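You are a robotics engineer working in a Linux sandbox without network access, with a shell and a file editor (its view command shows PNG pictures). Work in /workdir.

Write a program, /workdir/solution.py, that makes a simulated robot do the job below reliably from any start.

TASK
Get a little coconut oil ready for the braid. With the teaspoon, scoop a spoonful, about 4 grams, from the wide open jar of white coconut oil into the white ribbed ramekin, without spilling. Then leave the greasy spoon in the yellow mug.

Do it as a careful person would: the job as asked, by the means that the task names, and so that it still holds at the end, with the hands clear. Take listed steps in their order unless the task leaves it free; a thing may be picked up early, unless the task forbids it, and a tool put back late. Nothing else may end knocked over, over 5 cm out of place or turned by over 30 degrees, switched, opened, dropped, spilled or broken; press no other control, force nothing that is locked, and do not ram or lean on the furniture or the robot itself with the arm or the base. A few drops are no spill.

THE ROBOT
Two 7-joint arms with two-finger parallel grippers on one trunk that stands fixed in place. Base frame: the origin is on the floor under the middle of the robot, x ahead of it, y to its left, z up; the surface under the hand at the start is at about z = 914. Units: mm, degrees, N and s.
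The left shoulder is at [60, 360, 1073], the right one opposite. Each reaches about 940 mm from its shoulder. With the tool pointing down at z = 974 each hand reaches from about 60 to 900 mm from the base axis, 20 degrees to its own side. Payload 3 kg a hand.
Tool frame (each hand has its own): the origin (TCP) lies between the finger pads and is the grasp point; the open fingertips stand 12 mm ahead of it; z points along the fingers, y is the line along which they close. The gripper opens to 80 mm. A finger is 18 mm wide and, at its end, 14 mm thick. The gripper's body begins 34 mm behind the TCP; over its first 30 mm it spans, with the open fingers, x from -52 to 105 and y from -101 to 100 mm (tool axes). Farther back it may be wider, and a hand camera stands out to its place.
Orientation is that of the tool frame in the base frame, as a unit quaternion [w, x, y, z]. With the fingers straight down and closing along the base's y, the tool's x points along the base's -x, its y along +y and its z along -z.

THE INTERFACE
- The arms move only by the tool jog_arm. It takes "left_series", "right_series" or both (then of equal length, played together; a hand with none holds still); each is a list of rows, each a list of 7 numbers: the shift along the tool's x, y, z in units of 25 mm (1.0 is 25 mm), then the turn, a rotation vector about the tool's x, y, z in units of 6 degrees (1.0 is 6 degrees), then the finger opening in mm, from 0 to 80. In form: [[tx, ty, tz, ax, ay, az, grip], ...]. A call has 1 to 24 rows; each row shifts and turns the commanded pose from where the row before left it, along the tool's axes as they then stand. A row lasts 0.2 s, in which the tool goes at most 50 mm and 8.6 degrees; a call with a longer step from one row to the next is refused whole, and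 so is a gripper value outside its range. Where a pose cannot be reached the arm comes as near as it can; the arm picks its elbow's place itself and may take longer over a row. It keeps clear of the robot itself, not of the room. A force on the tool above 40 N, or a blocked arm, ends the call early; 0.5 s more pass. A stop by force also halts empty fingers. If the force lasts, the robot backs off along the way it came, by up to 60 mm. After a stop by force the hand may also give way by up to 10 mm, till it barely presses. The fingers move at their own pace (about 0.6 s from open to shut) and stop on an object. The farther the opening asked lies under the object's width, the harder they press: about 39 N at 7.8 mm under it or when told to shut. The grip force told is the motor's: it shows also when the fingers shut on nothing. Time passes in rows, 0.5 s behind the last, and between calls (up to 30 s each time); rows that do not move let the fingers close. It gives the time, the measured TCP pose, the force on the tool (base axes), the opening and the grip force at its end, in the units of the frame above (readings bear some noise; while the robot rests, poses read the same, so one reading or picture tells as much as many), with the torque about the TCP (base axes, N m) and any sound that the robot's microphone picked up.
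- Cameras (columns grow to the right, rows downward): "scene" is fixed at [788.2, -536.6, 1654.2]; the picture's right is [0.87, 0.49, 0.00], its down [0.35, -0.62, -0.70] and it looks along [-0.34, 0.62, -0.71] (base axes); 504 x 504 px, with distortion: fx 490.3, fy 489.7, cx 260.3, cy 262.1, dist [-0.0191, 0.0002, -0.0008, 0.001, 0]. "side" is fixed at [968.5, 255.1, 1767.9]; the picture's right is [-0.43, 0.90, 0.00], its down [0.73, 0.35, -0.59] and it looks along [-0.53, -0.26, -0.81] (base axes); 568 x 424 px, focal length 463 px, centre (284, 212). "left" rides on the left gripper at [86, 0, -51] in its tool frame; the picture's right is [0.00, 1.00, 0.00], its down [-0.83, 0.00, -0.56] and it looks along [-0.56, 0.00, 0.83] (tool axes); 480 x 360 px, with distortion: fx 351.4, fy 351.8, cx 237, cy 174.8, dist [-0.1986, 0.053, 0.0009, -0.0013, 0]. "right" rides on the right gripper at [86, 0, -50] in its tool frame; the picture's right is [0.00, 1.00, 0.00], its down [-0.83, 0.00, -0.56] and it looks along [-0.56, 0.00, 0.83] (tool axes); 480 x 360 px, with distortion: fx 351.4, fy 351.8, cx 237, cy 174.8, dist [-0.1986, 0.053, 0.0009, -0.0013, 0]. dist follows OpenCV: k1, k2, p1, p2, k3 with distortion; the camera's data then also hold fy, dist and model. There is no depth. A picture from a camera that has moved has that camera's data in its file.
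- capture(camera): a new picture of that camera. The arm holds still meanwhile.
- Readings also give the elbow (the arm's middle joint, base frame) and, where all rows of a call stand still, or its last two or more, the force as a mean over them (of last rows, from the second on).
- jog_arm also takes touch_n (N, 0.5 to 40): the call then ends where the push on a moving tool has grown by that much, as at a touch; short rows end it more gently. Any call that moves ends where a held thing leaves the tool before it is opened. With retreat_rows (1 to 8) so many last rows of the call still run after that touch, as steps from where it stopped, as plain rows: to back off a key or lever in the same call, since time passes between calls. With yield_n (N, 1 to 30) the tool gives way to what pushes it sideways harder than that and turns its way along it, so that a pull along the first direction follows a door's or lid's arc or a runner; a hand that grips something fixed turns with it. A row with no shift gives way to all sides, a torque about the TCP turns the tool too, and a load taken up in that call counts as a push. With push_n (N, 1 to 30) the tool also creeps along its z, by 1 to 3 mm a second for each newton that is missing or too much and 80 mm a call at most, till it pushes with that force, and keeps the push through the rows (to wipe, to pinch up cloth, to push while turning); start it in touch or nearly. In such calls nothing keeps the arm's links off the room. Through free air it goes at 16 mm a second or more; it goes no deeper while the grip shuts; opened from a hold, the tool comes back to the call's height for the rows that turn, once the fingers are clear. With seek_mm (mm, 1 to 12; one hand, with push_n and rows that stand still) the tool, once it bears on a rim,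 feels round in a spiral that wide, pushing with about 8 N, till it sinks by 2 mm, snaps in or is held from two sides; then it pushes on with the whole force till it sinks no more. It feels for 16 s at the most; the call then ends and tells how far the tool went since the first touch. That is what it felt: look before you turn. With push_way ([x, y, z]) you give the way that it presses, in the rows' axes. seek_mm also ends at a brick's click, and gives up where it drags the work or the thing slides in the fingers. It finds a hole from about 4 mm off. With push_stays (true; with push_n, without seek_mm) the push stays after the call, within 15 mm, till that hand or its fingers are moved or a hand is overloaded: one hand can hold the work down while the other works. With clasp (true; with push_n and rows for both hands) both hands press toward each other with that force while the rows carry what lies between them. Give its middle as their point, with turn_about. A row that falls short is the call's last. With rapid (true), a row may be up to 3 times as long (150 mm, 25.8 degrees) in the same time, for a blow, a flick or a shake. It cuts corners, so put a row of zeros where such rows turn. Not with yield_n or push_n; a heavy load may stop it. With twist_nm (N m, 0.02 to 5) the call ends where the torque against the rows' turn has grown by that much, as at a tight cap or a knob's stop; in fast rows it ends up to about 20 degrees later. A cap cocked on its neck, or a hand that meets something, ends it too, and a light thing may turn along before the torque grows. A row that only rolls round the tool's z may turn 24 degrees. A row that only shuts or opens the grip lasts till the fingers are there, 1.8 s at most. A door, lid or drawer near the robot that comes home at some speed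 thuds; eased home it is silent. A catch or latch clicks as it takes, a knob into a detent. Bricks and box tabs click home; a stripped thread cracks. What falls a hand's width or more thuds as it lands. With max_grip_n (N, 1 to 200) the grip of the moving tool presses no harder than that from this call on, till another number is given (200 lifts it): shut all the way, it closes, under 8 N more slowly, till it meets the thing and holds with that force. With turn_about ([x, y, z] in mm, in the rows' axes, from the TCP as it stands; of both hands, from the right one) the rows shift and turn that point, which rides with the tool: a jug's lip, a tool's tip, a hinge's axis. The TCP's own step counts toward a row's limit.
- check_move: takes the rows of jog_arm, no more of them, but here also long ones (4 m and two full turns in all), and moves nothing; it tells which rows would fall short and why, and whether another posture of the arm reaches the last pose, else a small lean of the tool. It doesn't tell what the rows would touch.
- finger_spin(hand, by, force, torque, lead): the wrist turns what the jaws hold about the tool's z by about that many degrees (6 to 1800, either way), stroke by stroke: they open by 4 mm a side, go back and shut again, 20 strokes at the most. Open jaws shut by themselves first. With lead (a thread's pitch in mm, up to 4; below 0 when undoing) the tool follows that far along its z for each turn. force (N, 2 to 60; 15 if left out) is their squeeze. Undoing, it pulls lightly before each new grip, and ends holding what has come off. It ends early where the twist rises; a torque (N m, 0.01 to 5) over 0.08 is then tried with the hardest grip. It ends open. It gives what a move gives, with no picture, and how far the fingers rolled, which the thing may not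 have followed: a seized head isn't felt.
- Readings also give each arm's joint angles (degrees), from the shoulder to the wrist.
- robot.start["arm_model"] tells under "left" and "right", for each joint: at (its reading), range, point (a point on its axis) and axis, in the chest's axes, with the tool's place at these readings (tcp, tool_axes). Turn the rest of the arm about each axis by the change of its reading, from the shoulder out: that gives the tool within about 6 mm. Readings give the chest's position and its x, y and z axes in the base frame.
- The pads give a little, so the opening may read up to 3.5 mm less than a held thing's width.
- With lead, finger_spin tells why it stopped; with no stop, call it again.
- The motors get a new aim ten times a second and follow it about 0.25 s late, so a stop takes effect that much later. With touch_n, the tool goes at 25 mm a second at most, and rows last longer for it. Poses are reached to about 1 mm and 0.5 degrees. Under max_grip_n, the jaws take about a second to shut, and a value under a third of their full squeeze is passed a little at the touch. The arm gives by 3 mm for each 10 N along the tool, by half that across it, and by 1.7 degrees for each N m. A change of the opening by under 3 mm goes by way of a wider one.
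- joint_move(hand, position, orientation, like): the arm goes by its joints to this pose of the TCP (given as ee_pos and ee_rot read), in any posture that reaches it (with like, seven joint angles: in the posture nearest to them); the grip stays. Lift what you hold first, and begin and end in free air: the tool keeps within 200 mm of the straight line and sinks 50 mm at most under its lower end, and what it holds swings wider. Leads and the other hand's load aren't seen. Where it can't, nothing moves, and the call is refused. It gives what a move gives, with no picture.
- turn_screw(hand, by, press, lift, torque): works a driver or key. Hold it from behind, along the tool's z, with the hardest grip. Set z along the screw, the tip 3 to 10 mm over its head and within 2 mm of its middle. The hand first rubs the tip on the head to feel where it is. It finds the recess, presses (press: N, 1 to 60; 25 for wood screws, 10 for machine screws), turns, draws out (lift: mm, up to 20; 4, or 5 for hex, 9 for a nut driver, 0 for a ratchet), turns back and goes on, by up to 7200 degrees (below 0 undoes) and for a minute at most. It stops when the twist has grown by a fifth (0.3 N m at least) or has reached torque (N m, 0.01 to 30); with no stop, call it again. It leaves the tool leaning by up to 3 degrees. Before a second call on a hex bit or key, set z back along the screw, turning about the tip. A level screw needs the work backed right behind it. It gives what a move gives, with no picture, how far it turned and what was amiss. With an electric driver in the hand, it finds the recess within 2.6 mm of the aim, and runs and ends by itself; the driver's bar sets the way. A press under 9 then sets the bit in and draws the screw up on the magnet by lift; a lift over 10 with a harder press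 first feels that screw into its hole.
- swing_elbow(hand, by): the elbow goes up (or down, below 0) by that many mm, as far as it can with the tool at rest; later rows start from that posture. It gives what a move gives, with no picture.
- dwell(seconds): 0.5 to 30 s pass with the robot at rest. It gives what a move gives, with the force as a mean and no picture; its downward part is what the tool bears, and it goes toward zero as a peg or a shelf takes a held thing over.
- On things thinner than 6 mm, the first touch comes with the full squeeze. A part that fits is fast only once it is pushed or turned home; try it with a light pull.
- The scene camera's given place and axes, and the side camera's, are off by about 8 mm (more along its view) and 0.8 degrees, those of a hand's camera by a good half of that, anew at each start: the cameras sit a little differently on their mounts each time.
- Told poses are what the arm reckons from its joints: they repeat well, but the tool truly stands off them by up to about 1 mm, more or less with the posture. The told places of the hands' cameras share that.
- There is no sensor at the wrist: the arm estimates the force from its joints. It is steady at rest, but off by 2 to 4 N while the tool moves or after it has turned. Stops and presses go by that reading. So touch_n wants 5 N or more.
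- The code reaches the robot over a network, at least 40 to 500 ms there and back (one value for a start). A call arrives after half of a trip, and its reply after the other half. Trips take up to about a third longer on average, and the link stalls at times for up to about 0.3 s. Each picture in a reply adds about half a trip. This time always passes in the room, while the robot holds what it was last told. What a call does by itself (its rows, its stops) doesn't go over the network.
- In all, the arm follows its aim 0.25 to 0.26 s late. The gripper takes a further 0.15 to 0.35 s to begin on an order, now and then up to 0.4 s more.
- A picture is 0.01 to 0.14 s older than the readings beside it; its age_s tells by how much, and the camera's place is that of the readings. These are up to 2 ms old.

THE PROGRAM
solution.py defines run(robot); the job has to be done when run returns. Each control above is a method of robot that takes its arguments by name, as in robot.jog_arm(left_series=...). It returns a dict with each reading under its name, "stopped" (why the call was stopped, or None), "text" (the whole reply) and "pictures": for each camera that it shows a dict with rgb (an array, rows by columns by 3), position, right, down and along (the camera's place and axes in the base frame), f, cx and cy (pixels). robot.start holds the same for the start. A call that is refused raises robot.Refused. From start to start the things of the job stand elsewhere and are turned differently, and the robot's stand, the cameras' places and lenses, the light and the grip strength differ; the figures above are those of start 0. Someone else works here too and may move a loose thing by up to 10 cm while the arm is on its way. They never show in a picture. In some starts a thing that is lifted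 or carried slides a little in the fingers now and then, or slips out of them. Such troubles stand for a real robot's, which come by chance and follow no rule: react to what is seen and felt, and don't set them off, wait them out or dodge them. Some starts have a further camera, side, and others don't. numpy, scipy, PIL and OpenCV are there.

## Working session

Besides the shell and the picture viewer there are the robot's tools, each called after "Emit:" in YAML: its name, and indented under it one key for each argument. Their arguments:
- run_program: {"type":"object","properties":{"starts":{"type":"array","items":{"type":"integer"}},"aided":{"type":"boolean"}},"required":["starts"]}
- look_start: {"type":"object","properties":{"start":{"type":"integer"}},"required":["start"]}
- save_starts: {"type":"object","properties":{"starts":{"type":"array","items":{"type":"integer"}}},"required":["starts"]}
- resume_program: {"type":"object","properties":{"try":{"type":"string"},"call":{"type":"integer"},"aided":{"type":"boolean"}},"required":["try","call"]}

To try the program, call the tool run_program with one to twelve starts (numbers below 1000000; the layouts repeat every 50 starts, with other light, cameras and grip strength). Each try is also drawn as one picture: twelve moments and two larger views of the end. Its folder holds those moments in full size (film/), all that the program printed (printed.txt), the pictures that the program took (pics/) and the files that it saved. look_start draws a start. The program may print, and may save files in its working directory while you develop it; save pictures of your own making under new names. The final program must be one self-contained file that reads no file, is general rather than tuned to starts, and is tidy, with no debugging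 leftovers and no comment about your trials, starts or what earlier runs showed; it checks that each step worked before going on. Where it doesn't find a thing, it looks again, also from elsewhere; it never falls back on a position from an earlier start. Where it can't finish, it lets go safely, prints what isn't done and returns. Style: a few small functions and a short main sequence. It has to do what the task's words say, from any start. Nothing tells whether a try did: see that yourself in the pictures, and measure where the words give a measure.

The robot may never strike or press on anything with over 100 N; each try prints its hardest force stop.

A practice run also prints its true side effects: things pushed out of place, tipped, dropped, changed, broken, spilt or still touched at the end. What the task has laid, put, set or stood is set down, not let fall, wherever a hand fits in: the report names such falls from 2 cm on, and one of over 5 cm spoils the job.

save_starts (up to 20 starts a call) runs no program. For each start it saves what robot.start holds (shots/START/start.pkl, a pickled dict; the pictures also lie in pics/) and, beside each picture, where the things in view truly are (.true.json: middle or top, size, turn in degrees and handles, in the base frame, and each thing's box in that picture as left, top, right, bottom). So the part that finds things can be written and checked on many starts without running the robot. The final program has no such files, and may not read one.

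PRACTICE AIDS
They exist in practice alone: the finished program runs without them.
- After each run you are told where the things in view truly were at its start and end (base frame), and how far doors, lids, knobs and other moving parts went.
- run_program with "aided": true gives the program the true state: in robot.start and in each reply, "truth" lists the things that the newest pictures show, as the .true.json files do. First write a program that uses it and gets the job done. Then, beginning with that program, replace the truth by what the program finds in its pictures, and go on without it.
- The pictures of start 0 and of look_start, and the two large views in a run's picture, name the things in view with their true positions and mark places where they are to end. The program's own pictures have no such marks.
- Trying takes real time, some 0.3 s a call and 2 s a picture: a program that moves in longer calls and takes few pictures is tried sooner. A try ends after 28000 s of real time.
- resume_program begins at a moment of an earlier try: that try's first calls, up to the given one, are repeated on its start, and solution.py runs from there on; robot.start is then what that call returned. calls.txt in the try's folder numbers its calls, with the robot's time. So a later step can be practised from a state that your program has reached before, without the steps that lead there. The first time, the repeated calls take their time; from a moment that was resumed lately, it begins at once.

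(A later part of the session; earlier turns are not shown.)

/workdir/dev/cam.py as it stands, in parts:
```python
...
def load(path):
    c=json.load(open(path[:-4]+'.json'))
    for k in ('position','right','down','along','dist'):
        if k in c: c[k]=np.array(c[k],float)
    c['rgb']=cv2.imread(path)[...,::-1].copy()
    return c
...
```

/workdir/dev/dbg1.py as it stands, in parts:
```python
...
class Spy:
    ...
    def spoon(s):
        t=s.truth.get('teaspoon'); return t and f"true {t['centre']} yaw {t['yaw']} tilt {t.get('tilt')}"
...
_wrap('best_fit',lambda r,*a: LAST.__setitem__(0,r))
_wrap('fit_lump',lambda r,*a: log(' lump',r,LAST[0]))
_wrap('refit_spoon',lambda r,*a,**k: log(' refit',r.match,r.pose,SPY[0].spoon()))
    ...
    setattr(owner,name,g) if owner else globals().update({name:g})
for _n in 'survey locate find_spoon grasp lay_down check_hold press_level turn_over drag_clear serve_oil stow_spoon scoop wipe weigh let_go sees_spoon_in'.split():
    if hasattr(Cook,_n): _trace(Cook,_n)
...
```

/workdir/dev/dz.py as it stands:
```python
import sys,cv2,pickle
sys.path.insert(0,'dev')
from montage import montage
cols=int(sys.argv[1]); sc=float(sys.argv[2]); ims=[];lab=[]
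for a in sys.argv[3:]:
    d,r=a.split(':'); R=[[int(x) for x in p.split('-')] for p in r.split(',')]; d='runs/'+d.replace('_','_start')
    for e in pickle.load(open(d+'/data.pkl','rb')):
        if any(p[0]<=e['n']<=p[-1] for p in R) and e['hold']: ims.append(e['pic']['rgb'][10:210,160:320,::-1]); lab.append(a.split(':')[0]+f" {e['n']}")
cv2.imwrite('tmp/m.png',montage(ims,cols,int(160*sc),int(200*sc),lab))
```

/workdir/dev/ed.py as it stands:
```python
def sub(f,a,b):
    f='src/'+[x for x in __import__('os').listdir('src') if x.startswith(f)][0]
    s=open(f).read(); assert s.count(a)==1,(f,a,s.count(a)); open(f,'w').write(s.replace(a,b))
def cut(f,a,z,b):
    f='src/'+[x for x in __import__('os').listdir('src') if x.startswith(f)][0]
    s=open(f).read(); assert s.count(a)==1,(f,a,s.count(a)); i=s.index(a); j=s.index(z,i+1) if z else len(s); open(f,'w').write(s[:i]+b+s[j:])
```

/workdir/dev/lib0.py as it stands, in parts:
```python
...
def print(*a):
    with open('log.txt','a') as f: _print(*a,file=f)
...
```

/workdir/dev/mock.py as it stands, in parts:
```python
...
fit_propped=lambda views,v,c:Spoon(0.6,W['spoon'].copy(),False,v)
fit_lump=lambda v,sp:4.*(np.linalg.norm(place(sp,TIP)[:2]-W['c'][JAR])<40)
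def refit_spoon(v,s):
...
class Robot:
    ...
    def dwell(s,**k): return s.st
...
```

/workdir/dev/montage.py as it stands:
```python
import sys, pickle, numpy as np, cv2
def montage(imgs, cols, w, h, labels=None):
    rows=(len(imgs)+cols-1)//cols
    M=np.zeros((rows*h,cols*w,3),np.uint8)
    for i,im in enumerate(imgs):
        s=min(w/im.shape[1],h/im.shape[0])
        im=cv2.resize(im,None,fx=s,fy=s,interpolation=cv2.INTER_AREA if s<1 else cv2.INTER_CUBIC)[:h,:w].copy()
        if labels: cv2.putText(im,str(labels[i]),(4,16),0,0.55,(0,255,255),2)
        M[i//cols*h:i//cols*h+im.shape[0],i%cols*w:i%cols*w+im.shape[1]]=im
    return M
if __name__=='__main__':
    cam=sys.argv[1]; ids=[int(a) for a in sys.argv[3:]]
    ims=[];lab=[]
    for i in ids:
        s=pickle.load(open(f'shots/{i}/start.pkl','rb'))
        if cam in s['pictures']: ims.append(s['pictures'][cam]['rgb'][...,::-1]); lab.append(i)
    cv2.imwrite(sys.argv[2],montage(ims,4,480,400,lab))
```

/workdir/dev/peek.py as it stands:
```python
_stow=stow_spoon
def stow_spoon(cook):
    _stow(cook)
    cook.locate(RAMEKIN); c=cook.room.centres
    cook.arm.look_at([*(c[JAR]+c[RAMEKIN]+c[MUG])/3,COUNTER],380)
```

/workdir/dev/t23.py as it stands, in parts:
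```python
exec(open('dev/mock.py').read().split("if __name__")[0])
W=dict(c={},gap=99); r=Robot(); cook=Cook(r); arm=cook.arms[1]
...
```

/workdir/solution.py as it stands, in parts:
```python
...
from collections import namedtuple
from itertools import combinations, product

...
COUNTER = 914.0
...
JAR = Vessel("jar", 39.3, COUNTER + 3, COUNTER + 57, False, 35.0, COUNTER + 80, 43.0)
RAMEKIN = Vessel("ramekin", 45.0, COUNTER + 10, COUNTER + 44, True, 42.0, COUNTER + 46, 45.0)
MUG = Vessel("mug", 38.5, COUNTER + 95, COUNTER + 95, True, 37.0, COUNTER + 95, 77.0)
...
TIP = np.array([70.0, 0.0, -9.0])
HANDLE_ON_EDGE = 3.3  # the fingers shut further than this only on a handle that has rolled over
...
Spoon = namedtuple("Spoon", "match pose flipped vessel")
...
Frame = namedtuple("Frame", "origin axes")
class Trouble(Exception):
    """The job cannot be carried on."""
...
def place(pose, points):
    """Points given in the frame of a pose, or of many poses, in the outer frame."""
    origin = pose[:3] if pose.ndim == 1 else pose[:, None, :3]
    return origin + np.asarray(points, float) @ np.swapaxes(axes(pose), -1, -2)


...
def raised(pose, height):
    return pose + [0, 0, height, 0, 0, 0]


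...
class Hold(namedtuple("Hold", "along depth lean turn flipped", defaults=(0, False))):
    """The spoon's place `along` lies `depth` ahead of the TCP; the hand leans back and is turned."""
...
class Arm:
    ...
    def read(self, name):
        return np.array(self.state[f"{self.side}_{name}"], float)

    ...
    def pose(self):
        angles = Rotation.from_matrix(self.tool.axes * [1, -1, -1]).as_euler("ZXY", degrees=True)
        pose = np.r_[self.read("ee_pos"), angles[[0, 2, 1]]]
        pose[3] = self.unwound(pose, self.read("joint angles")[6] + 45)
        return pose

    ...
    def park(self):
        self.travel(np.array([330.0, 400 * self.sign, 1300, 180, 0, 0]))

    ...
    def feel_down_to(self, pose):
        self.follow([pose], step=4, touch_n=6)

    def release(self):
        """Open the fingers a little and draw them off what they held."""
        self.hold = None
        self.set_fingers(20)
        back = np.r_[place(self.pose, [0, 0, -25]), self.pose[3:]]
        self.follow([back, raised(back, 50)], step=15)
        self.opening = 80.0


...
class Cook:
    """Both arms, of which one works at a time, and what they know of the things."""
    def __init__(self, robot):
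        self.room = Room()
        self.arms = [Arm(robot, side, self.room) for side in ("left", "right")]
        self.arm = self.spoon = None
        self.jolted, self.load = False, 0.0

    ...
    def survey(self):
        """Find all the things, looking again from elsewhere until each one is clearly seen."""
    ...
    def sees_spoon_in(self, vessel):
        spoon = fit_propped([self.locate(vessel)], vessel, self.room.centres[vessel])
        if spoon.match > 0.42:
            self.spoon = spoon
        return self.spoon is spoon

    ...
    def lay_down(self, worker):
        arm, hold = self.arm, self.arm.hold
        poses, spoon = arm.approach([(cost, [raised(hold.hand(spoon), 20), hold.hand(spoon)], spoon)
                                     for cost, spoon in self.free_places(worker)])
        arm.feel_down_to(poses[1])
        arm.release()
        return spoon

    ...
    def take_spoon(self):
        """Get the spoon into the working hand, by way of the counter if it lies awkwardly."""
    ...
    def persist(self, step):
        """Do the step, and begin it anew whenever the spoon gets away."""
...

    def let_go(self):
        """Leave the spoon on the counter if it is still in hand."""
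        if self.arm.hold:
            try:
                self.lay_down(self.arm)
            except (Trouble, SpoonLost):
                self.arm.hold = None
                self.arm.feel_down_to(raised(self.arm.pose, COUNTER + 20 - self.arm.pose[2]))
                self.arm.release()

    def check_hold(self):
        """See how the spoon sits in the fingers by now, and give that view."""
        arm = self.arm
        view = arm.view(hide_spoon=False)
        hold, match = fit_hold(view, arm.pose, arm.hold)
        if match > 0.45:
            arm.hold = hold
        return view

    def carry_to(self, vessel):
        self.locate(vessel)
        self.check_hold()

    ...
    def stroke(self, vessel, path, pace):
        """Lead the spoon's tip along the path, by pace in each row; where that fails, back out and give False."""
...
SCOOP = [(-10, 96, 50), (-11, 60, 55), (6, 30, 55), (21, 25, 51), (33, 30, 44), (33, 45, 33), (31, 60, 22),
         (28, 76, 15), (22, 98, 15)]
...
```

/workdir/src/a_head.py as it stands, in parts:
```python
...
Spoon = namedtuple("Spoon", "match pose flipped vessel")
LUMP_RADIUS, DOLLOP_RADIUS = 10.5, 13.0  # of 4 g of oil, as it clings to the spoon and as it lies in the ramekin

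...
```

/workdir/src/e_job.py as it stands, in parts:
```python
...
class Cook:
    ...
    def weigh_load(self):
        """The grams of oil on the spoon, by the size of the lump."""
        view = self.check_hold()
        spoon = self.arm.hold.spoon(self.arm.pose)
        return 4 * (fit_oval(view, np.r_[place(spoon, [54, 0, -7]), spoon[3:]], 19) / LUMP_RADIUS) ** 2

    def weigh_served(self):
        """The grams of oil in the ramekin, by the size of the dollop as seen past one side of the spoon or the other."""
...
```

View /workdir/tmp/m.png

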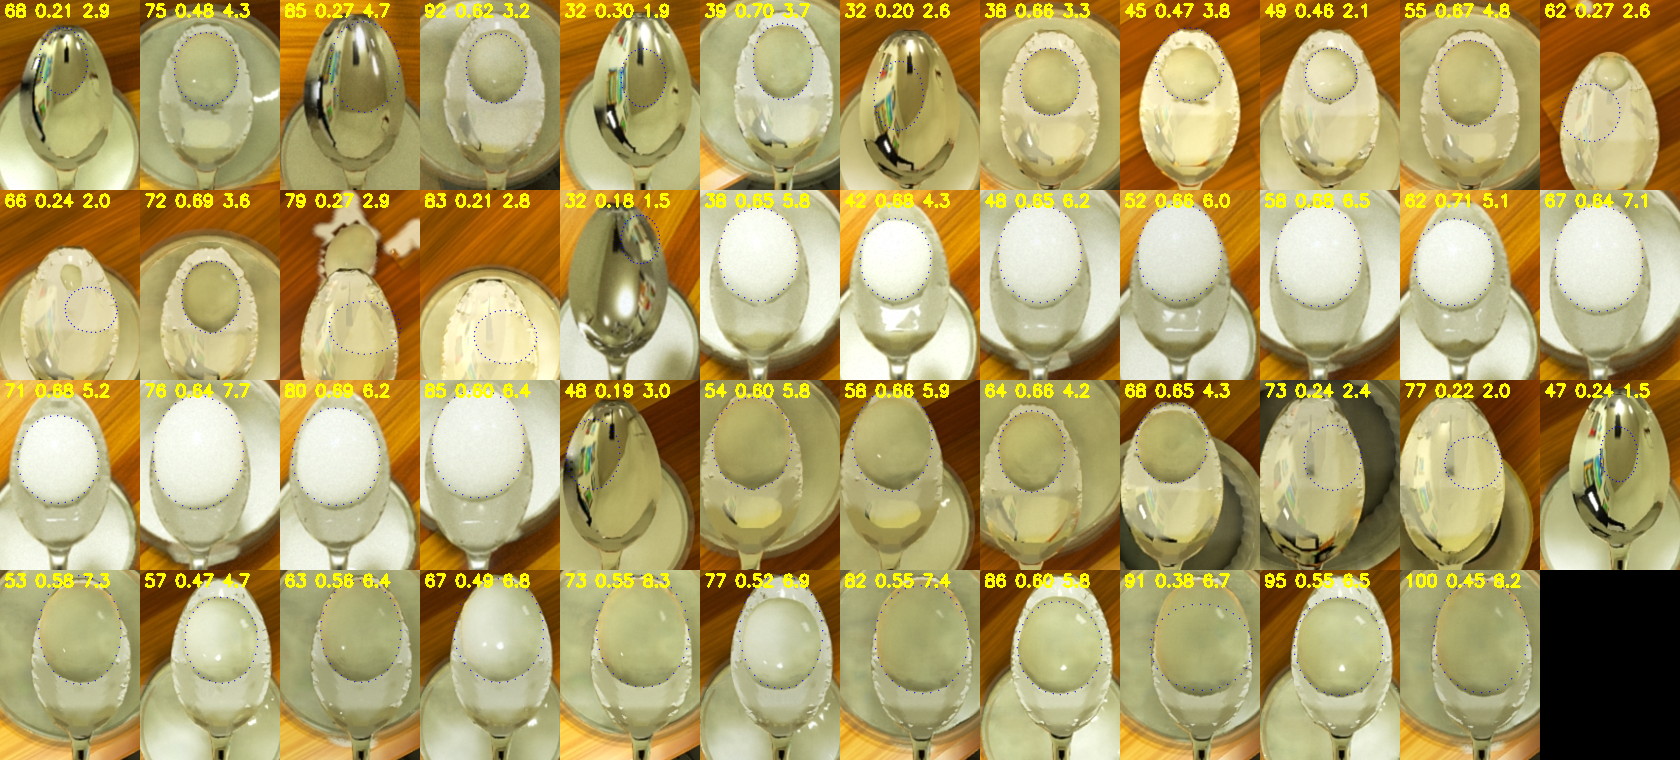

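```bash
cd /workdir && cat > dev/resume.py <<'E'
import pickle as _pk
def resumed(robot,d,call):
    D=[e for e in _pk.load(open(f'/workdir/runs/{d}/data.pkl','rb')) if e['n']<=call]
    S0=_pk.load(open('/workdir/shots/0/start.pkl','rb'))
    robot.start={**S0,**robot.start,'pictures':S0['pictures']}
    cook=Cook(robot)
    for a in cook.arms: a.mount=Frame(*[e for e in D if e['side']==a.side][-1]['mount'])
    e=D[-1]; cook.arm=cook.arms[e['side']=='right']; cook.room.centres={v:e['centres'][v.name] for v in (JAR,RAMEKIN,MUG)}; cook.room.microwave=-345
    cook.spoon=Spoon(1,np.zeros(6),False,None)
    if e['hold']: cook.arm.hold=Hold(*e['hold']); cook.arm.opening=0.; cook.check_hold()
    return cook
E
cat > dev/x3.py <<'E'
def run(robot):
    cook=resumed(robot,'025_start11',32)
    cook.stroke(JAR,SCOOP,PACE); robot.dwell(seconds=3); print(PACE,cook.weigh_load())
E
sed -i "s/_wrap('fit_lump'/_wrap('fit_oval'/; s/let_go sees/let_go weigh_served sees/" dev/dbg1.py
(cat src/*.py dev/resume.py dev/x3.py dev/dbg1.py; echo PACE=3.8) > solution.py
```

```text
(no output)
```

Emit:
resume_program:
  try: "025_start11"
  call: 32
  aided: true

```text
start 11: the program ran to its end; ended at 72 s after 7 calls; force stops 0; side effects: spilled 3 ml or g; spoon is still touched; something was spilt; picture: runs/026_start11/film.png
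truly, at the start (base frame, mm): teaspoon middle [665.0, 192.0, 921.0], turned 114.0 degrees; coconut oil jar middle [614.0, -159.0, 954.0], turned 120.0 degrees; oil dish middle [820.0, -18.0, 937.0], turned 76.0 degrees; mug middle [756.0, -227.0, 961.0], turned 44.0 degrees; popcorn key middle [595.0, -348.0, 1092.0], slid to -0.0 (shut 0.0, open 2.0); potato key middle [574.0, -348.0, 1092.0], slid to -0.0 (shut 0.0, open 2.0); pizza key middle [553.0, -348.0, 1092.0], slid to -0.0 (shut 0.0, open 2.0); drink key middle [595.0, -348.0, 1078.0], slid to -0.0 (shut 0.0, open 2.0); plate key middle [574.0, -348.0, 1078.0], slid to -0.0 (shut 0.0, open 2.0); veg key middle [553.0, -348.0, 1078.0], slid to -0.0 (shut 0.0, open 2.0); reheat key middle [595.0, -348.0, 1064.0], slid to -0.0 (shut 0.0, open 2.0); soften key middle [574.0, -348.0, 1064.0], slid to -0.0 (shut 0.0, open 2.0); melt key middle [552.0, -348.0, 1064.0], slid to -0.0 (shut 0.0, open 2.0); ten second key middle [595.0, -348.0, 1050.0], slid to -0.0 (shut 0.0, open 2.0); thirty second key middle [574.0, -348.0, 1050.0], slid to -0.0 (shut 0.0, open 2.0); one minute key middle [552.0, -348.0, 1050.0], slid to -0.0 (shut 0.0, open 2.0)
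truly, at the end (base frame, mm): teaspoon middle [652.0, -189.0, 1029.0], turned 140.0 degrees; coconut oil jar middle [614.0, -159.0, 954.0], turned 120.0 degrees; oil dish middle [820.0, -18.0, 937.0], turned 76.0 degrees; mug middle [756.0, -227.0, 961.0], turned 44.0 degrees; stop key middle [594.0, -348.0, 985.0], slid to -0.0 (shut 0.0, open 2.0); soften key middle [574.0, -348.0, 1064.0], slid to -0.0 (shut 0.0, open 2.0); plate key middle [574.0, -348.0, 1078.0], slid to -0.0 (shut 0.0, open 2.0); potato key middle [574.0, -348.0, 1092.0], slid to -0.0 (shut 0.0, open 2.0); one minute key middle [552.0, -348.0, 1050.0], slid to -0.0 (shut 0.0, open 2.0); melt key middle [552.0, -348.0, 1064.0], slid to -0.0 (shut 0.0, open 2.0); veg key middle [553.0, -348.0, 1078.0], slid to -0.0 (shut 0.0, open 2.0); pizza key middle [553.0, -348.0, 1092.0], slid to -0.0 (shut 0.0, open 2.0); door release button middle [573.0, -346.0, 956.0], slid to -0.0 (shut 0.0, open 5.0); microwave door middle [800.0, -361.0, 1055.0], turned to -0.0 degrees (shut 0.0, open 100.0); microwave middle [759.0, -519.0, 1049.0], turned 180.0 degrees; glass turntable middle [798.0, -525.0, 959.0], turned to 0.0 degrees (shut 0.0, open 360.0)
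truly, parts that move: popcorn key slides from 0 (shut) to 2 (open) mm: -0 at the start, -0 to -0 on the way, -0 at the end; potato key slides from 0 (shut) to 2 (open) mm: -0 at the start, -0 to -0 on the way, -0 at the end; pizza key slides from 0 (shut) to 2 (open) mm: -0 at the start, -0 to -0 on the way, -0 at the end; drink key slides from 0 (shut) to 2 (open) mm: -0 at the start, -0 to -0 on the way, -0 at the end; plate key slides from 0 (shut) to 2 (open) mm: -0 at the start, -0 to -0 on the way, -0 at the end; veg key slides from 0 (shut) to 2 (open) mm: -0 at the start, -0 to -0 on the way, -0 at the end; reheat key slides from 0 (shut) to 2 (open) mm: -0 at the start, -0 to -0 on the way, -0 at the end; soften key slides from 0 (shut) to 2 (open) mm: -0 at the start, -0 to -0 on the way, -0 at the end
3.8 2.0444444444444443
```

```bash
cd /workdir; sed -i 's/^PACE=.*/PACE=4.1/' solution.py
```

```text
(no output)
```

Emit:
resume_program:
  try: "025_start11"
  call: 32
  aided: true

```text
start 11: the program ran to its end; ended at 71 s after 7 calls; force stops 0; side effects: spilled 4 ml or g; spoon is still touched; something was spilt; picture: runs/027_start11/film.png
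truly, at the start (base frame, mm): teaspoon middle [665.0, 192.0, 921.0], turned 114.0 degrees; coconut oil jar middle [614.0, -159.0, 954.0], turned 120.0 degrees; oil dish middle [820.0, -18.0, 937.0], turned 76.0 degrees; mug middle [756.0, -227.0, 961.0], turned 44.0 degrees; popcorn key middle [595.0, -348.0, 1092.0], slid to -0.0 (shut 0.0, open 2.0); potato key middle [574.0, -348.0, 1092.0], slid to -0.0 (shut 0.0, open 2.0); pizza key middle [553.0, -348.0, 1092.0], slid to -0.0 (shut 0.0, open 2.0); drink key middle [595.0, -348.0, 1078.0], slid to -0.0 (shut 0.0, open 2.0); plate key middle [574.0, -348.0, 1078.0], slid to -0.0 (shut 0.0, open 2.0); veg key middle [553.0, -348.0, 1078.0], slid to -0.0 (shut 0.0, open 2.0); reheat key middle [595.0, -348.0, 1064.0], slid to -0.0 (shut 0.0, open 2.0); soften key middle [574.0, -348.0, 1064.0], slid to -0.0 (shut 0.0, open 2.0); melt key middle [552.0, -348.0, 1064.0], slid to -0.0 (shut 0.0, open 2.0); ten second key middle [595.0, -348.0, 1050.0], slid to -0.0 (shut 0.0, open 2.0); thirty second key middle [574.0, -348.0, 1050.0], slid to -0.0 (shut 0.0, open 2.0); one minute key middle [552.0, -348.0, 1050.0], slid to -0.0 (shut 0.0, open 2.0)
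truly, at the end (base frame, mm): teaspoon middle [650.0, -188.0, 1028.0], turned 140.0 degrees; coconut oil jar middle [614.0, -159.0, 954.0], turned 120.0 degrees; oil dish middle [820.0, -18.0, 937.0], turned 76.0 degrees; mug middle [756.0, -227.0, 961.0], turned 44.0 degrees; stop key middle [594.0, -348.0, 985.0], slid to -0.0 (shut 0.0, open 2.0); plate key middle [574.0, -348.0, 1078.0], slid to -0.0 (shut 0.0, open 2.0); potato key middle [574.0, -348.0, 1092.0], slid to -0.0 (shut 0.0, open 2.0); one minute key middle [552.0, -348.0, 1050.0], slid to -0.0 (shut 0.0, open 2.0); melt key middle [552.0, -348.0, 1064.0], slid to -0.0 (shut 0.0, open 2.0); veg key middle [553.0, -348.0, 1078.0], slid to -0.0 (shut 0.0, open 2.0); door release button middle [573.0, -346.0, 956.0], slid to -0.0 (shut 0.0, open 5.0); pizza key middle [553.0, -348.0, 1092.0], slid to -0.0 (shut 0.0, open 2.0); microwave door middle [800.0, -361.0, 1055.0], turned to -0.0 degrees (shut 0.0, open 100.0); microwave middle [759.0, -519.0, 1049.0], turned 180.0 degrees; glass turntable middle [798.0, -525.0, 959.0], turned to 0.0 degrees (shut 0.0, open 360.0)
truly, parts that move: popcorn key slides from 0 (shut) to 2 (open) mm: -0 at the start, -0 to -0 on the way, -0 at the end; potato key slides from 0 (shut) to 2 (open) mm: -0 at the start, -0 to -0 on the way, -0 at the end; pizza key slides from 0 (shut) to 2 (open) mm: -0 at the start, -0 to -0 on the way, -0 at the end; drink key slides from 0 (shut) to 2 (open) mm: -0 at the start, -0 to -0 on the way, -0 at the end; plate key slides from 0 (shut) to 2 (open) mm: -0 at the start, -0 to -0 on the way, -0 at the end; veg key slides from 0 (shut) to 2 (open) mm: -0 at the start, -0 to -0 on the way, -0 at the end; reheat key slides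 from 0 (shut) to 2 (open) mm: -0 at the start, -0 to -0 on the way, -0 at the end; soften key slides from 0 (shut) to 2 (open) mm: -0 at the start, -0 to -0 on the way, -0 at the end
4.1 3.4624731428571422
```

```bash
cd /workdir; sed -i 's/^PACE=.*/PACE=4.4/' solution.py
```

```text
(no output)
```

Emit:
resume_program:
  try: "025_start11"
  call: 32
  aided: true

```text
start 11: the program ran to its end; ended at 70 s after 7 calls; force stops 0; side effects: spilled 5 ml or g; spoon is still touched; something was spilt; picture: runs/028_start11/film.png
truly, at the start (base frame, mm): teaspoon middle [665.0, 192.0, 921.0], turned 114.0 degrees; coconut oil jar middle [614.0, -159.0, 954.0], turned 120.0 degrees; oil dish middle [820.0, -18.0, 937.0], turned 76.0 degrees; mug middle [756.0, -227.0, 961.0], turned 44.0 degrees; popcorn key middle [595.0, -348.0, 1092.0], slid to -0.0 (shut 0.0, open 2.0); potato key middle [574.0, -348.0, 1092.0], slid to -0.0 (shut 0.0, open 2.0); pizza key middle [553.0, -348.0, 1092.0], slid to -0.0 (shut 0.0, open 2.0); drink key middle [595.0, -348.0, 1078.0], slid to -0.0 (shut 0.0, open 2.0); plate key middle [574.0, -348.0, 1078.0], slid to -0.0 (shut 0.0, open 2.0); veg key middle [553.0, -348.0, 1078.0], slid to -0.0 (shut 0.0, open 2.0); reheat key middle [595.0, -348.0, 1064.0], slid to -0.0 (shut 0.0, open 2.0); soften key middle [574.0, -348.0, 1064.0], slid to -0.0 (shut 0.0, open 2.0); melt key middle [552.0, -348.0, 1064.0], slid to -0.0 (shut 0.0, open 2.0); ten second key middle [595.0, -348.0, 1050.0], slid to -0.0 (shut 0.0, open 2.0); thirty second key middle [574.0, -348.0, 1050.0], slid to -0.0 (shut 0.0, open 2.0); one minute key middle [552.0, -348.0, 1050.0], slid to -0.0 (shut 0.0, open 2.0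)
truly, at the end (base frame, mm): teaspoon middle [651.0, -189.0, 1028.0], turned 140.0 degrees; coconut oil jar middle [614.0, -159.0, 954.0], turned 120.0 degrees; oil dish middle [820.0, -18.0, 937.0], turned 76.0 degrees; mug middle [756.0, -227.0, 961.0], turned 44.0 degrees; stop key middle [594.0, -348.0, 985.0], slid to -0.0 (shut 0.0, open 2.0); soften key middle [574.0, -348.0, 1064.0], slid to -0.0 (shut 0.0, open 2.0); plate key middle [574.0, -348.0, 1078.0], slid to -0.0 (shut 0.0, open 2.0); potato key middle [574.0, -348.0, 1092.0], slid to -0.0 (shut 0.0, open 2.0); one minute key middle [552.0, -348.0, 1050.0], slid to -0.0 (shut 0.0, open 2.0); melt key middle [552.0, -348.0, 1064.0], slid to -0.0 (shut 0.0, open 2.0); veg key middle [553.0, -348.0, 1078.0], slid to -0.0 (shut 0.0, open 2.0); door release button middle [573.0, -346.0, 956.0], slid to -0.0 (shut 0.0, open 5.0); pizza key middle [553.0, -348.0, 1092.0], slid to -0.0 (shut 0.0, open 2.0); microwave door middle [800.0, -361.0, 1055.0], turned to -0.0 degrees (shut 0.0, open 100.0); microwave middle [759.0, -519.0, 1049.0], turned 180.0 degrees; glass turntable middle [798.0, -525.0, 959.0], turned to 0.0 degrees (shut 0.0, open 360.0)
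truly, parts that move: popcorn key slides from 0 (shut) to 2 (open) mm: -0 at the start, -0 to -0 on the way, -0 at the end; potato key slides from 0 (shut) to 2 (open) mm: -0 at the start, -0 to -0 on the way, -0 at the end; pizza key slides from 0 (shut) to 2 (open) mm: -0 at the start, -0 to -0 on the way, -0 at the end; drink key slides from 0 (shut) to 2 (open) mm: -0 at the start, -0 to -0 on the way, -0 at the end; plate key slides from 0 (shut) to 2 (open) mm: -0 at the start, -0 to -0 on the way, -0 at the end; veg key slides from 0 (shut) to 2 (open) mm: -0 at the start, -0 to -0 on the way, -0 at the end; reheat key slides from 0 (shut) to 2 (open) mm: -0 at the start, -0 to -0 on the way, -0 at the end; soften key slides from 0 (shut) to 2 (open) mm: -0 at the start, -0 to -0 on the way, -0 at the end
4.4 5.493696145124716
```

```bash
cd /workdir; for k in 26 27 28; do cut -c1-130 runs/0${k}_start11/log.txt | grep -v '^>' ; done; python dev/dz.py 3 2 026_11:5-9 027_11:5-9 028_11:5-9
```

```text
 hold (-13.16, 7.86, 34.19) match 0.77 mid [622.1, -176.0, 1058.2] [119.7, 4.9, -0.1] true [623.0, -177.0, 1058.0] yaw 120.0 tilt 
 chose right (140.0, 0) effort 0.0
    3 r 57.7 7 [661, -198, 1082] [140, 16] w 6.2 F [3, 0, 1] q [7, 8, 12, 109, -19, 56, 68]
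    4 r 63.0 23 [637, -178, 1011] [140, 16] w 6.2 F [1, 0, 1] q [8, 10, 12, 118, -23, 46, 75]
    5 r 68.0 22 [662, -198, 1042] [140, -19] w 6.2 F [0, 2, 2] q [-2, 23, 16, 92, 10, 78, 50]
 hold (-13.09, 7.86, 33.94) match 0.63 mid [650.9, -188.8, 1028.8] [140.2, 14.7, -0.0] true [652.0, -189.0, 1029.0] yaw 140.0 tilt
 lump 7.51 ([3.6, 0.8, 8.0, 7.0], 0.71)
END 68.0 true [652.0, -189.0, 1029.0] yaw 140.0 tilt 14
 hold (-13.16, 7.86, 34.0) match 0.76 mid [622.2, -176.1, 1058.4] [119.7, 4.7, -0.1] true [623.0, -177.0, 1058.0] yaw 120.0 tilt 6
 chose right (140.0, 0) effort 0.0
    3 r 57.6 7 [662, -198, 1081] [140, 16] w 6.2 F [2, 0, 0] q [7, 8, 12, 109, -19, 56, 68]
    4 r 62.4 21 [636, -178, 1011] [140, 17] w 6.2 F [3, 1, 0] q [8, 10, 12, 118, -24, 46, 76]
    5 r 67.3 21 [660, -198, 1041] [140, -19] w 6.2 F [1, 1, 0] q [-2, 22, 16, 93, 9, 78, 50]
 hold (-13.16, 7.86, 34.31) match 0.68 mid [649.1, -188.3, 1027.9] [140.2, 15.5, 0.1] true [650.0, -188.0, 1028.0] yaw 140.0 tilt 
 lump 9.77 ([2.2, 1.1, 10.9, 8.8], 0.72)
END 67.3 true [650.0, -188.0, 1028.0] yaw 140.0 tilt 15
 hold (-13.16, 7.86, 34.0) match 0.76 mid [622.2, -176.1, 1058.4] [119.7, 4.7, -0.1] true [623.0, -177.0, 1058.0] yaw 120.0 tilt 6
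 chose right (140.0, 0) effort 0.0
    3 r 57.6 7 [661, -198, 1082] [140, 16] w 6.2 F [1, 0, 0] q [7, 8, 12, 109, -19, 55, 68]
    4 r 62.2 20 [636, -177, 1010] [140, 16] w 6.2 F [3, 1, 0] q [8, 10, 13, 117, -22, 47, 74]
    5 r 66.6 19 [661, -198, 1041] [140, -19] w 6.2 F [1, 1, 1] q [-2, 22, 16, 92, 9, 78, 50]
 hold (-13.09, 7.86, 35.62) match 0.7 mid [650.2, -188.8, 1027.7] [139.9, 16.4, 0.3] true [651.0, -189.0, 1028.0] yaw 140.0 tilt 1
 lump 12.31 ([1.3, 0.3, 13.4, 11.3], 0.69)
END 66.6 true [651.0, -189.0, 1028.0] yaw 140.0 tilt 15
```

View /workdir/tmp/m.png

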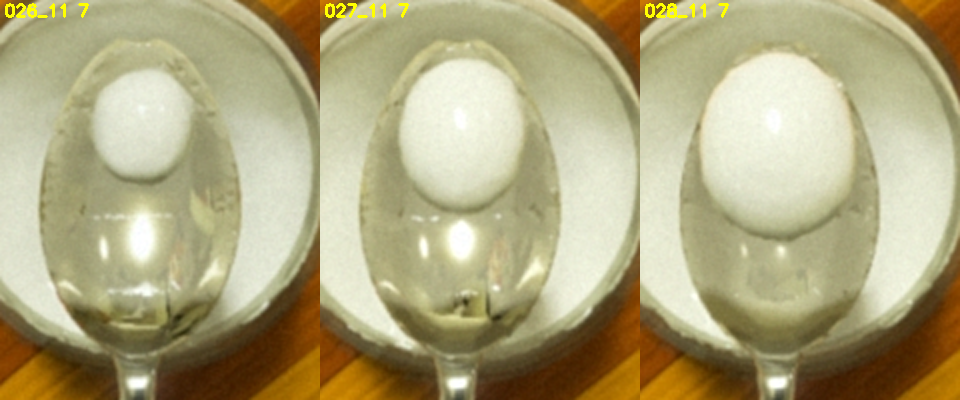

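```bash
cd /workdir && python - <<'E'
exec(open('dev/ed.py').read())
sub('a','from itertools','from contextlib import suppress\nfrom itertools')
sub('a','LUMP_RADIUS, DOLLOP_RADIUS = 10.5, 13.0','LUMP_RADIUS, DOLLOP_RADIUS = 10.7, 13.0')
sub('e','/ LUMP_RADIUS) ** 2','/ LUMP_RADIUS) ** 1.6')
sub('e','self.jolted, self.load = False, 0.0','self.jolted = self.greasy = False')
cut('e','    def let_go(','    def check_hold(','')
E
cat > src/f_main.py <<'E'
# ---------------------------------------------------------------- the job

# The path of the spoon's tip in each vessel: ahead of its middle, above the counter, spoon's pitch.
SCOOP = [(-10, 96, 50), (-11, 60, 55), (6, 30, 55), (21, 25, 51), (33, 30, 44), (33, 45, 33), (31, 60, 22),
         (28, 76, 15), (22, 98, 15)]
WIPE = [(24, 66, 20), (27, 20, 40), (27, 5.5, 40), (10, 4.5, 52), (-15, 4, 70), (-15, 30, 70), (5, 56, 45), (24, 66, 20)]
STOW = [(5, 120, 65), (26, 11, 62)]
WORK_HOLD = Hold(along=-12, depth=8, lean=35)
TURNING_HOLD = WORK_HOLD._replace(along=-45, flipped=True)
SPOONFUL = 4.0  # grams


def scoop(cook, wanted):
    """Dip until the spoon carries the grams wanted. A brisker stroke brings up more."""
    arm, pace, load = cook.arm, 3.5 + 0.18 * wanted, 0
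    for attempt in range(8):
        cook.carry_to(JAR)
        if not load and (arm.hold.along > WORK_HOLD.along + 9 or arm.read("width") < HANDLE_ON_EDGE):
            cook.lay_down(arm)
            raise SpoonLost
        cook.greasy, load = True, 0
        if cook.stroke(JAR, SCOOP, pace):
            arm.robot.dwell(seconds=3)  # what drips falls back into the jar
            load = cook.weigh_load()
            if abs(load - wanted) < 0.6 + 0.1 * attempt or not load:  # an unseen load shows in the ramekin
                return
            pace += 0.18 * (wanted - load)
    raise Trouble("the spoon does not bring up a spoonful")


def wipe(cook):
    """Wipe the spoon on the ramekin's floor, a little more firmly each time, until its lump is gone."""
    for press in (0, 1.5, 3):
        cook.carry_to(RAMEKIN)
        if cook.stroke(RAMEKIN, np.subtract(WIPE, (0, press, 0)), 4.5) and not cook.weigh_load():
            return


def serve_oil(cook):
    cook.take_spoon()
    served = cook.weigh_served() if cook.greasy else 0
    for _ in range(4):
        if served > 0.7 * SPOONFUL:
            print(f"About {served:.1f} g of oil are in the ramekin.")
            return
        scoop(cook, SPOONFUL - served)
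        wipe(cook)
        served = cook.weigh_served()
    raise Trouble("too little oil arrives in the ramekin")


def lower_into_mug(cook):
    for _ in range(3):
        cook.carry_to(MUG)
        if cook.stroke(MUG, STOW, 12):
            cook.arm.release()
            return
    raise Trouble("the spoon does not go into the mug")


def stow_spoon(cook):
    if cook.spoon.vessel is not MUG:
        cook.take_spoon()
        lower_into_mug(cook)
        if not cook.sees_spoon_in(MUG):
            raise SpoonLost
    print("The spoon is in the mug.")


def let_go(cook):
    """Put the spoon away, if it is still in hand, in the tidiest way that works."""
    for way in (lambda: lower_into_mug(cook), lambda: cook.lay_down(cook.arm), cook.arm.set_down):
        if cook.arm.hold:
            with suppress(Trouble, SpoonLost, cook.arm.robot.Refused):
                way()


def run(robot):
    cook = Cook(robot)
    to_do = {serve_oil: "a spoonful of oil in the ramekin", stow_spoon: "the spoon in the mug"}
    try:
        cook.survey()
        for step in list(to_do):
            cook.persist(step)
            del to_do[step]
    except (Trouble, robot.Refused) as trouble:
        print(f"Not done: {' and '.join(to_do.values())} ({trouble}).")
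        let_go(cook)
    cook.arm.park()
E
python - <<'E'
exec(open('dev/ed.py').read())
sub('c','''    def release(self):
''','''    def set_down(self):
        """Lower the spoon until it touches whatever is below, and leave it there."""
        self.hold = None
        self.feel_down_to(raised(self.pose, COUNTER + 20 - self.pose[2]))
        self.release()

    def release(self):
''')
s=open('dev/mock.py').read()
s=s.replace("fit_lump=lambda v,sp:4.*(np.linalg.norm(place(sp,TIP)[:2]-W['c'][JAR])<40)","fit_oval=lambda v,p,reach:13. if reach>25 else 10.7*(np.linalg.norm(p[:2]-W['c'][JAR])<40)")
open('dev/mock.py','w').write(s)
E
python dev/mock.py n 0 1 11 12 | grep gap; cat src/*.py dev/peek.py dev/dbg1.py > solution.py
```

```text
0 gL lL gR  right gap 9 span 690 twist 121 bend 41 t 103
1 gL lL gR  right gap 9 span 670 twist 106 bend 57 t 97
11 gR  right gap 9 span 709 twist 143 bend 57 t 89
12 gL lL gR  right gap 9 span 719 twist 129 bend 60 t 101
```

Emit:
run_program:
  starts: [11,13,14,15]
  aided: true

```text
start 11: the program ran to its end; ended at 66 s after 36 calls; force stops 0; side effects: none; picture: runs/029_start11/film.png
truly, at the start (base frame, mm): teaspoon middle [665.0, 192.0, 921.0], turned 114.0 degrees; coconut oil jar middle [614.0, -159.0, 954.0], turned 120.0 degrees; oil dish middle [820.0, -18.0, 937.0], turned 76.0 degrees; mug middle [756.0, -227.0, 961.0], turned 44.0 degrees; popcorn key middle [595.0, -348.0, 1092.0], slid to -0.0 (shut 0.0, open 2.0); potato key middle [574.0, -348.0, 1092.0], slid to -0.0 (shut 0.0, open 2.0); pizza key middle [553.0, -348.0, 1092.0], slid to -0.0 (shut 0.0, open 2.0); drink key middle [595.0, -348.0, 1078.0], slid to -0.0 (shut 0.0, open 2.0); plate key middle [574.0, -348.0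, 1078.0], slid to -0.0 (shut 0.0, open 2.0); veg key middle [553.0, -348.0, 1078.0], slid to -0.0 (shut 0.0, open 2.0); reheat key middle [595.0, -348.0, 1064.0], slid to -0.0 (shut 0.0, open 2.0); soften key middle [574.0, -348.0, 1064.0], slid to -0.0 (shut 0.0, open 2.0); melt key middle [552.0, -348.0, 1064.0], slid to -0.0 (shut 0.0, open 2.0); ten second key middle [595.0, -348.0, 1050.0], slid to -0.0 (shut 0.0, open 2.0); thirty second key middle [574.0, -348.0, 1050.0], slid to -0.0 (shut 0.0, open 2.0); one minute key middle [552.0, -348.0, 1050.0], slid to -0.0 (shut 0.0, open 2.0)
truly, at the end (base frame, mm): teaspoon middle [744.0, 140.0, 921.0], turned 107.0 degrees; coconut oil jar middle [614.0, -159.0, 954.0], turned 120.0 degrees; oil dish middle [820.0, -18.0, 937.0], turned 76.0 degrees; mug middle [756.0, -227.0, 961.0], turned 44.0 degrees; pizza key middle [553.0, -348.0, 1092.0], slid to -0.0 (shut 0.0, open 2.0); veg key middle [553.0, -348.0, 1078.0], slid to -0.0 (shut 0.0, open 2.0); potato key middle [574.0, -348.0, 1092.0], slid to -0.0 (shut 0.0, open 2.0); melt key middle [552.0, -348.0, 1064.0], slid to -0.0 (shut 0.0, open 2.0); plate key middle [574.0, -348.0, 1078.0], slid to -0.0 (shut 0.0, open 2.0); one minute key middle [552.0, -348.0, 1050.0], slid to -0.0 (shut 0.0, open 2.0); popcorn key middle [595.0, -348.0, 1092.0], slid to -0.0 (shut 0.0, open 2.0); soften key middle [574.0, -348.0, 1064.0], slid to -0.0 (shut 0.0, open 2.0); drink key middle [595.0, -348.0, 1078.0], slid to -0.0 (shut 0.0, open 2.0); thirty second key middle [574.0, -348.0, 1050.0], slid to -0.0 (shut 0.0, open 2.0); reheat key middle [595.0, -348.0, 1064.0], slid to -0.0 (shut 0.0, open 2.0); harbour picture middle [463.0, -737.0, 1355.0], turned 180.0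 degrees
truly, parts that move: popcorn key slides from 0 (shut) to 2 (open) mm: -0 at the start, -0 to -0 on the way, -0 at the end; potato key slides from 0 (shut) to 2 (open) mm: -0 at the start, -0 to -0 on the way, -0 at the end; pizza key slides from 0 (shut) to 2 (open) mm: -0 at the start, -0 to -0 on the way, -0 at the end; drink key slides from 0 (shut) to 2 (open) mm: -0 at the start, -0 to -0 on the way, -0 at the end; plate key slides from 0 (shut) to 2 (open) mm: -0 at the start, -0 to -0 on the way, -0 at the end; veg key slides from 0 (shut) to 2 (open) mm: -0 at the start, -0 to -0 on the way, -0 at the end; reheat key slides from 0 (shut) to 2 (open) mm: -0 at the start, -0 to -0 on the way, -0 at the end; soften key slides from 0 (shut) to 2 (open) mm: -0 at the start, -0 to -0 on the way, -0 at the end
Not done: a spoonful of oil in the ramekin and the spoon in the mug (the right arm cannot reach its work).

start 13: the program ran to its end; ended at 179 s after 102 calls; force stops 0; side effects: none; picture: runs/029_start13/film.png
truly, at the start (base frame, mm): teaspoon middle [573.0, 348.0, 921.0], turned -29.0 degrees; coconut oil jar middle [477.0, -171.0, 954.0], turned -176.0 degrees; oil dish middle [659.0, 6.0, 937.0], turned -94.0 degrees; mug middle [628.0, -145.0, 961.0], turned 105.0 degrees; popcorn key middle [545.0, -348.0, 1092.0], slid to -0.0 (shut 0.0, open 2.0); potato key middle [524.0, -348.0, 1092.0], slid to -0.0 (shut 0.0, open 2.0); drink key middle [545.0, -348.0, 1078.0], slid to -0.0 (shut 0.0, open 2.0); plate key middle [524.0, -348.0, 1078.0], slid to -0.0 (shut 0.0, open 2.0); reheat key middle [545.0, -348.0, 1064.0], slid to -0.0 (shut 0.0, open 2.0); soften key middle [524.0, -348.0, 1064.0], slid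 to -0.0 (shut 0.0, open 2.0); ten second key middle [545.0, -348.0, 1050.0], slid to -0.0 (shut 0.0, open 2.0); thirty second key middle [524.0, -348.0, 1050.0], slid to -0.0 (shut 0.0, open 2.0); one key middle [545.0, -348.0, 1030.0], slid to -0.0 (shut 0.0, open 2.0); two key middle [523.0, -348.0, 1030.0], slid to -0.0 (shut 0.0, open 2.0); four key middle [544.0, -348.0, 1016.0], slid to -0.0 (shut 0.0, open 2.0); five key middle [523.0, -348.0, 1016.0], slid to -0.0 (shut 0.0, open 2.0)
truly, at the end (base frame, mm): teaspoon middle [624.0, -153.0, 980.0], turned -52.0 degrees; coconut oil jar middle [477.0, -171.0, 954.0], turned -176.0 degrees; oil dish middle [659.0, 6.0, 937.0], turned -94.0 degrees; mug middle [628.0, -145.0, 961.0], turned 105.0 degrees; harbour picture middle [413.0, -737.0, 1355.0], turned 180.0 degrees; door release button middle [523.0, -346.0, 956.0], slid to -0.0 (shut 0.0, open 5.0); microwave middle [709.0, -519.0, 1049.0], turned 180.0 degrees
truly, parts that move: popcorn key slides from 0 (shut) to 2 (open) mm: -0 at the start, -0 to -0 on the way, -0 at the end; potato key slides from 0 (shut) to 2 (open) mm: -0 at the start, -0 to -0 on the way, -0 at the end; drink key slides from 0 (shut) to 2 (open) mm: -0 at the start, -0 to -0 on the way, -0 at the end; plate key slides from 0 (shut) to 2 (open) mm: -0 at the start, -0 to -0 on the way, -0 at the end; reheat key slides from 0 (shut) to 2 (open) mm: -0 at the start, -0 to -0 on the way, -0 at the end; soften key slides from 0 (shut) to 2 (open) mm: -0 at the start, -0 to -0 on the way, -0 at the end; ten second key slides from 0 (shut) to 2 (open) mm: -0 at the start, -0 to -0 on the way, -0 at the end; thirty second key slides from 0 (shut) to 2 (open) mm: -0 at the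 start, -0 to -0 on the way, -0 at the end
About 4.6 g of oil are in the ramekin.
The spoon is in the mug.

start 14: the program ran to its end; ended at 134 s after 84 calls; force stops 0; side effects: none; picture: runs/029_start14/film.png
truly, at the start (base frame, mm): teaspoon middle [690.0, 369.0, 921.0], turned -51.0 degrees; coconut oil jar middle [486.0, -48.0, 954.0], turned 72.0 degrees; oil dish middle [668.0, -10.0, 937.0], turned -15.0 degrees; mug middle [624.0, -156.0, 961.0], turned -114.0 degrees; pizza key middle [553.0, -398.0, 1092.0], slid to -0.0 (shut 0.0, open 2.0); potato key middle [574.0, -398.0, 1092.0], slid to -0.0 (shut 0.0, open 2.0); veg key middle [553.0, -398.0, 1078.0], slid to -0.0 (shut 0.0, open 2.0); popcorn key middle [595.0, -398.0, 1092.0], slid to -0.0 (shut 0.0, open 2.0); plate key middle [574.0, -398.0, 1078.0], slid to -0.0 (shut 0.0, open 2.0); drink key middle [595.0, -398.0, 1078.0], slid to -0.0 (shut 0.0, open 2.0); melt key middle [552.0, -398.0, 1064.0], slid to -0.0 (shut 0.0, open 2.0); soften key middle [574.0, -398.0, 1064.0], slid to -0.0 (shut 0.0, open 2.0); reheat key middle [595.0, -398.0, 1064.0], slid to -0.0 (shut 0.0, open 2.0); one minute key middle [552.0, -398.0, 1050.0], slid to -0.0 (shut 0.0, open 2.0); thirty second key middle [574.0, -398.0, 1050.0], slid to -0.0 (shut 0.0, open 2.0); ten second key middle [595.0, -398.0, 1050.0], slid to -0.0 (shut 0.0, open 2.0)
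truly, at the end (base frame, mm): teaspoon middle [622.0, -130.0, 980.0], turned -51.0 degrees; coconut oil jar middle [486.0, -48.0, 954.0], turned 72.0 degrees; oil dish middle [668.0, -10.0, 937.0], turned -15.0 degrees; mug middle [623.0, -156.0, 961.0], turned -114.0 degrees; pizza key middle [553.0, -398.0, 1092.0], slid to -0.0 (shut 0.0, open 2.0); veg key middle [553.0, -398.0, 1078.0], slid to -0.0 (shut 0.0, open 2.0); potato key middle [574.0, -398.0, 1092.0], slid to -0.0 (shut 0.0, open 2.0); melt key middle [552.0, -398.0, 1064.0], slid to -0.0 (shut 0.0, open 2.0); plate key middle [574.0, -398.0, 1078.0], slid to -0.0 (shut 0.0, open 2.0); one minute key middle [552.0, -398.0, 1050.0], slid to -0.0 (shut 0.0, open 2.0); popcorn key middle [595.0, -398.0, 1092.0], slid to -0.0 (shut 0.0, open 2.0); soften key middle [574.0, -398.0, 1064.0], slid to -0.0 (shut 0.0, open 2.0); drink key middle [595.0, -398.0, 1078.0], slid to -0.0 (shut 0.0, open 2.0); thirty second key middle [574.0, -398.0, 1050.0], slid to -0.0 (shut 0.0, open 2.0); reheat key middle [595.0, -398.0, 1064.0], slid to -0.0 (shut 0.0, open 2.0); ten second key middle [595.0, -398.0, 1050.0], slid to -0.0 (shut 0.0, open 2.0)
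truly, parts that move: pizza key slides from 0 (shut) to 2 (open) mm: -0 at the start, -0 to -0 on the way, -0 at the end; potato key slides from 0 (shut) to 2 (open) mm: -0 at the start, -0 to -0 on the way, -0 at the end; veg key slides from 0 (shut) to 2 (open) mm: -0 at the start, -0 to -0 on the way, -0 at the end; popcorn key slides from 0 (shut) to 2 (open) mm: -0 at the start, -0 to -0 on the way, -0 at the end; plate key slides from 0 (shut) to 2 (open) mm: -0 at the start, -0 to -0 on the way, -0 at the end; drink key slides from 0 (shut) to 2 (open) mm: -0 at the start, -0 to -0 on the way, -0 at the end; melt key slides from 0 (shut) to 2 (open) mm: -0 at the start, -0 to -0 on the way, -0 at the end; soften key slides from 0 (shut) to 2 (open) mm: -0 at the start, -0 to -0 on the way, -0 at the end
About 3.5 g of oil are in the ramekin.
The spoon is in the mug.

start 15: the program ran to its end; ended at 151 s after 79 calls; force stops 0; side effects: none; picture: runs/029_start15/film.png
truly, at the start (base frame, mm): teaspoon middle [471.0, 77.0, 921.0], turned 100.0 degrees; coconut oil jar middle [640.0, -60.0, 954.0], turned 22.0 degrees; oil dish middle [660.0, -215.0, 937.0], turned -82.0 degrees; mug middle [515.0, -194.0, 961.0], turned -88.0 degrees; popcorn key middle [495.0, -448.0, 1092.0], slid to -0.0 (shut 0.0, open 2.0); potato key middle [474.0, -448.0, 1092.0], slid to -0.0 (shut 0.0, open 2.0); drink key middle [495.0, -448.0, 1078.0], slid to -0.0 (shut 0.0, open 2.0); pizza key middle [453.0, -448.0, 1092.0], slid to -0.0 (shut 0.0, open 2.0); plate key middle [474.0, -448.0, 1078.0], slid to -0.0 (shut 0.0, open 2.0); reheat key middle [495.0, -448.0, 1064.0], slid to -0.0 (shut 0.0, open 2.0); veg key middle [453.0,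 -448.0, 1078.0], slid to -0.0 (shut 0.0, open 2.0); soften key middle [474.0, -448.0, 1064.0], slid to -0.0 (shut 0.0, open 2.0); ten second key middle [495.0, -448.0, 1050.0], slid to -0.0 (shut 0.0, open 2.0); melt key middle [453.0, -448.0, 1064.0], slid to -0.0 (shut 0.0, open 2.0); thirty second key middle [474.0, -448.0, 1050.0], slid to -0.0 (shut 0.0, open 2.0); one minute key middle [453.0, -448.0, 1050.0], slid to -0.0 (shut 0.0, open 2.0)
truly, at the end (base frame, mm): teaspoon middle [506.0, -167.0, 980.0], turned -50.0 degrees; coconut oil jar middle [640.0, -60.0, 954.0], turned 22.0 degrees; oil dish middle [660.0, -215.0, 937.0], turned -82.0 degrees; mug middle [515.0, -194.0, 961.0], turned -88.0 degrees; pizza key middle [453.0, -448.0, 1092.0], slid to -0.0 (shut 0.0, open 2.0); potato key middle [474.0, -448.0, 1092.0], slid to -0.0 (shut 0.0, open 2.0); veg key middle [453.0, -448.0, 1078.0], slid to -0.0 (shut 0.0, open 2.0); plate key middle [474.0, -448.0, 1078.0], slid to -0.0 (shut 0.0, open 2.0); popcorn key middle [495.0, -448.0, 1092.0], slid to -0.0 (shut 0.0, open 2.0); melt key middle [453.0, -448.0, 1064.0], slid to -0.0 (shut 0.0, open 2.0); drink key middle [495.0, -448.0, 1078.0], slid to -0.0 (shut 0.0, open 2.0); soften key middle [474.0, -448.0, 1064.0], slid to -0.0 (shut 0.0, open 2.0); one minute key middle [453.0, -448.0, 1050.0], slid to -0.0 (shut 0.0, open 2.0); thirty second key middle [474.0, -448.0, 1050.0], slid to -0.0 (shut 0.0, open 2.0); reheat key middle [495.0, -448.0, 1064.0], slid to -0.0 (shut 0.0, open 2.0); ten second key middle [495.0, -448.0, 1050.0], slid to -0.0 (shut 0.0, open 2.0)
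truly, parts that move: popcorn key slides from 0 (shut) to 2 (open) mm: -0 at the start, -0 to -0 on the way, -0 at the end; potato key slides from 0 (shut) to 2 (open) mm: -0 at the start, -0 to -0 on the way, -0 at the end; drink key slides from 0 (shut) to 2 (open) mm: -0 at the start, -0 to -0 on the way, -0 at the end; pizza key slides from 0 (shut) to 2 (open) mm: -0 at the start, -0 to -0 on the way, -0 at the end; plate key slides from 0 (shut) to 2 (open) mm: -0 at the start, -0 to -0 on the way, -0 at the end; reheat key slides from 0 (shut) to 2 (open) mm: -0 at the start, -0 to -0 on the way, -0 at the end; veg key slides from 0 (shut) to 2 (open) mm: -0 at the start, -0 to -0 on the way, -0 at the end; soften key slides from 0 (shut) to 2 (open) mm: -0 at the start, -0 to -0 on the way, -0 at the end
About 4.3 g of oil are in the ramekin.
The spoon is in the mug.
```

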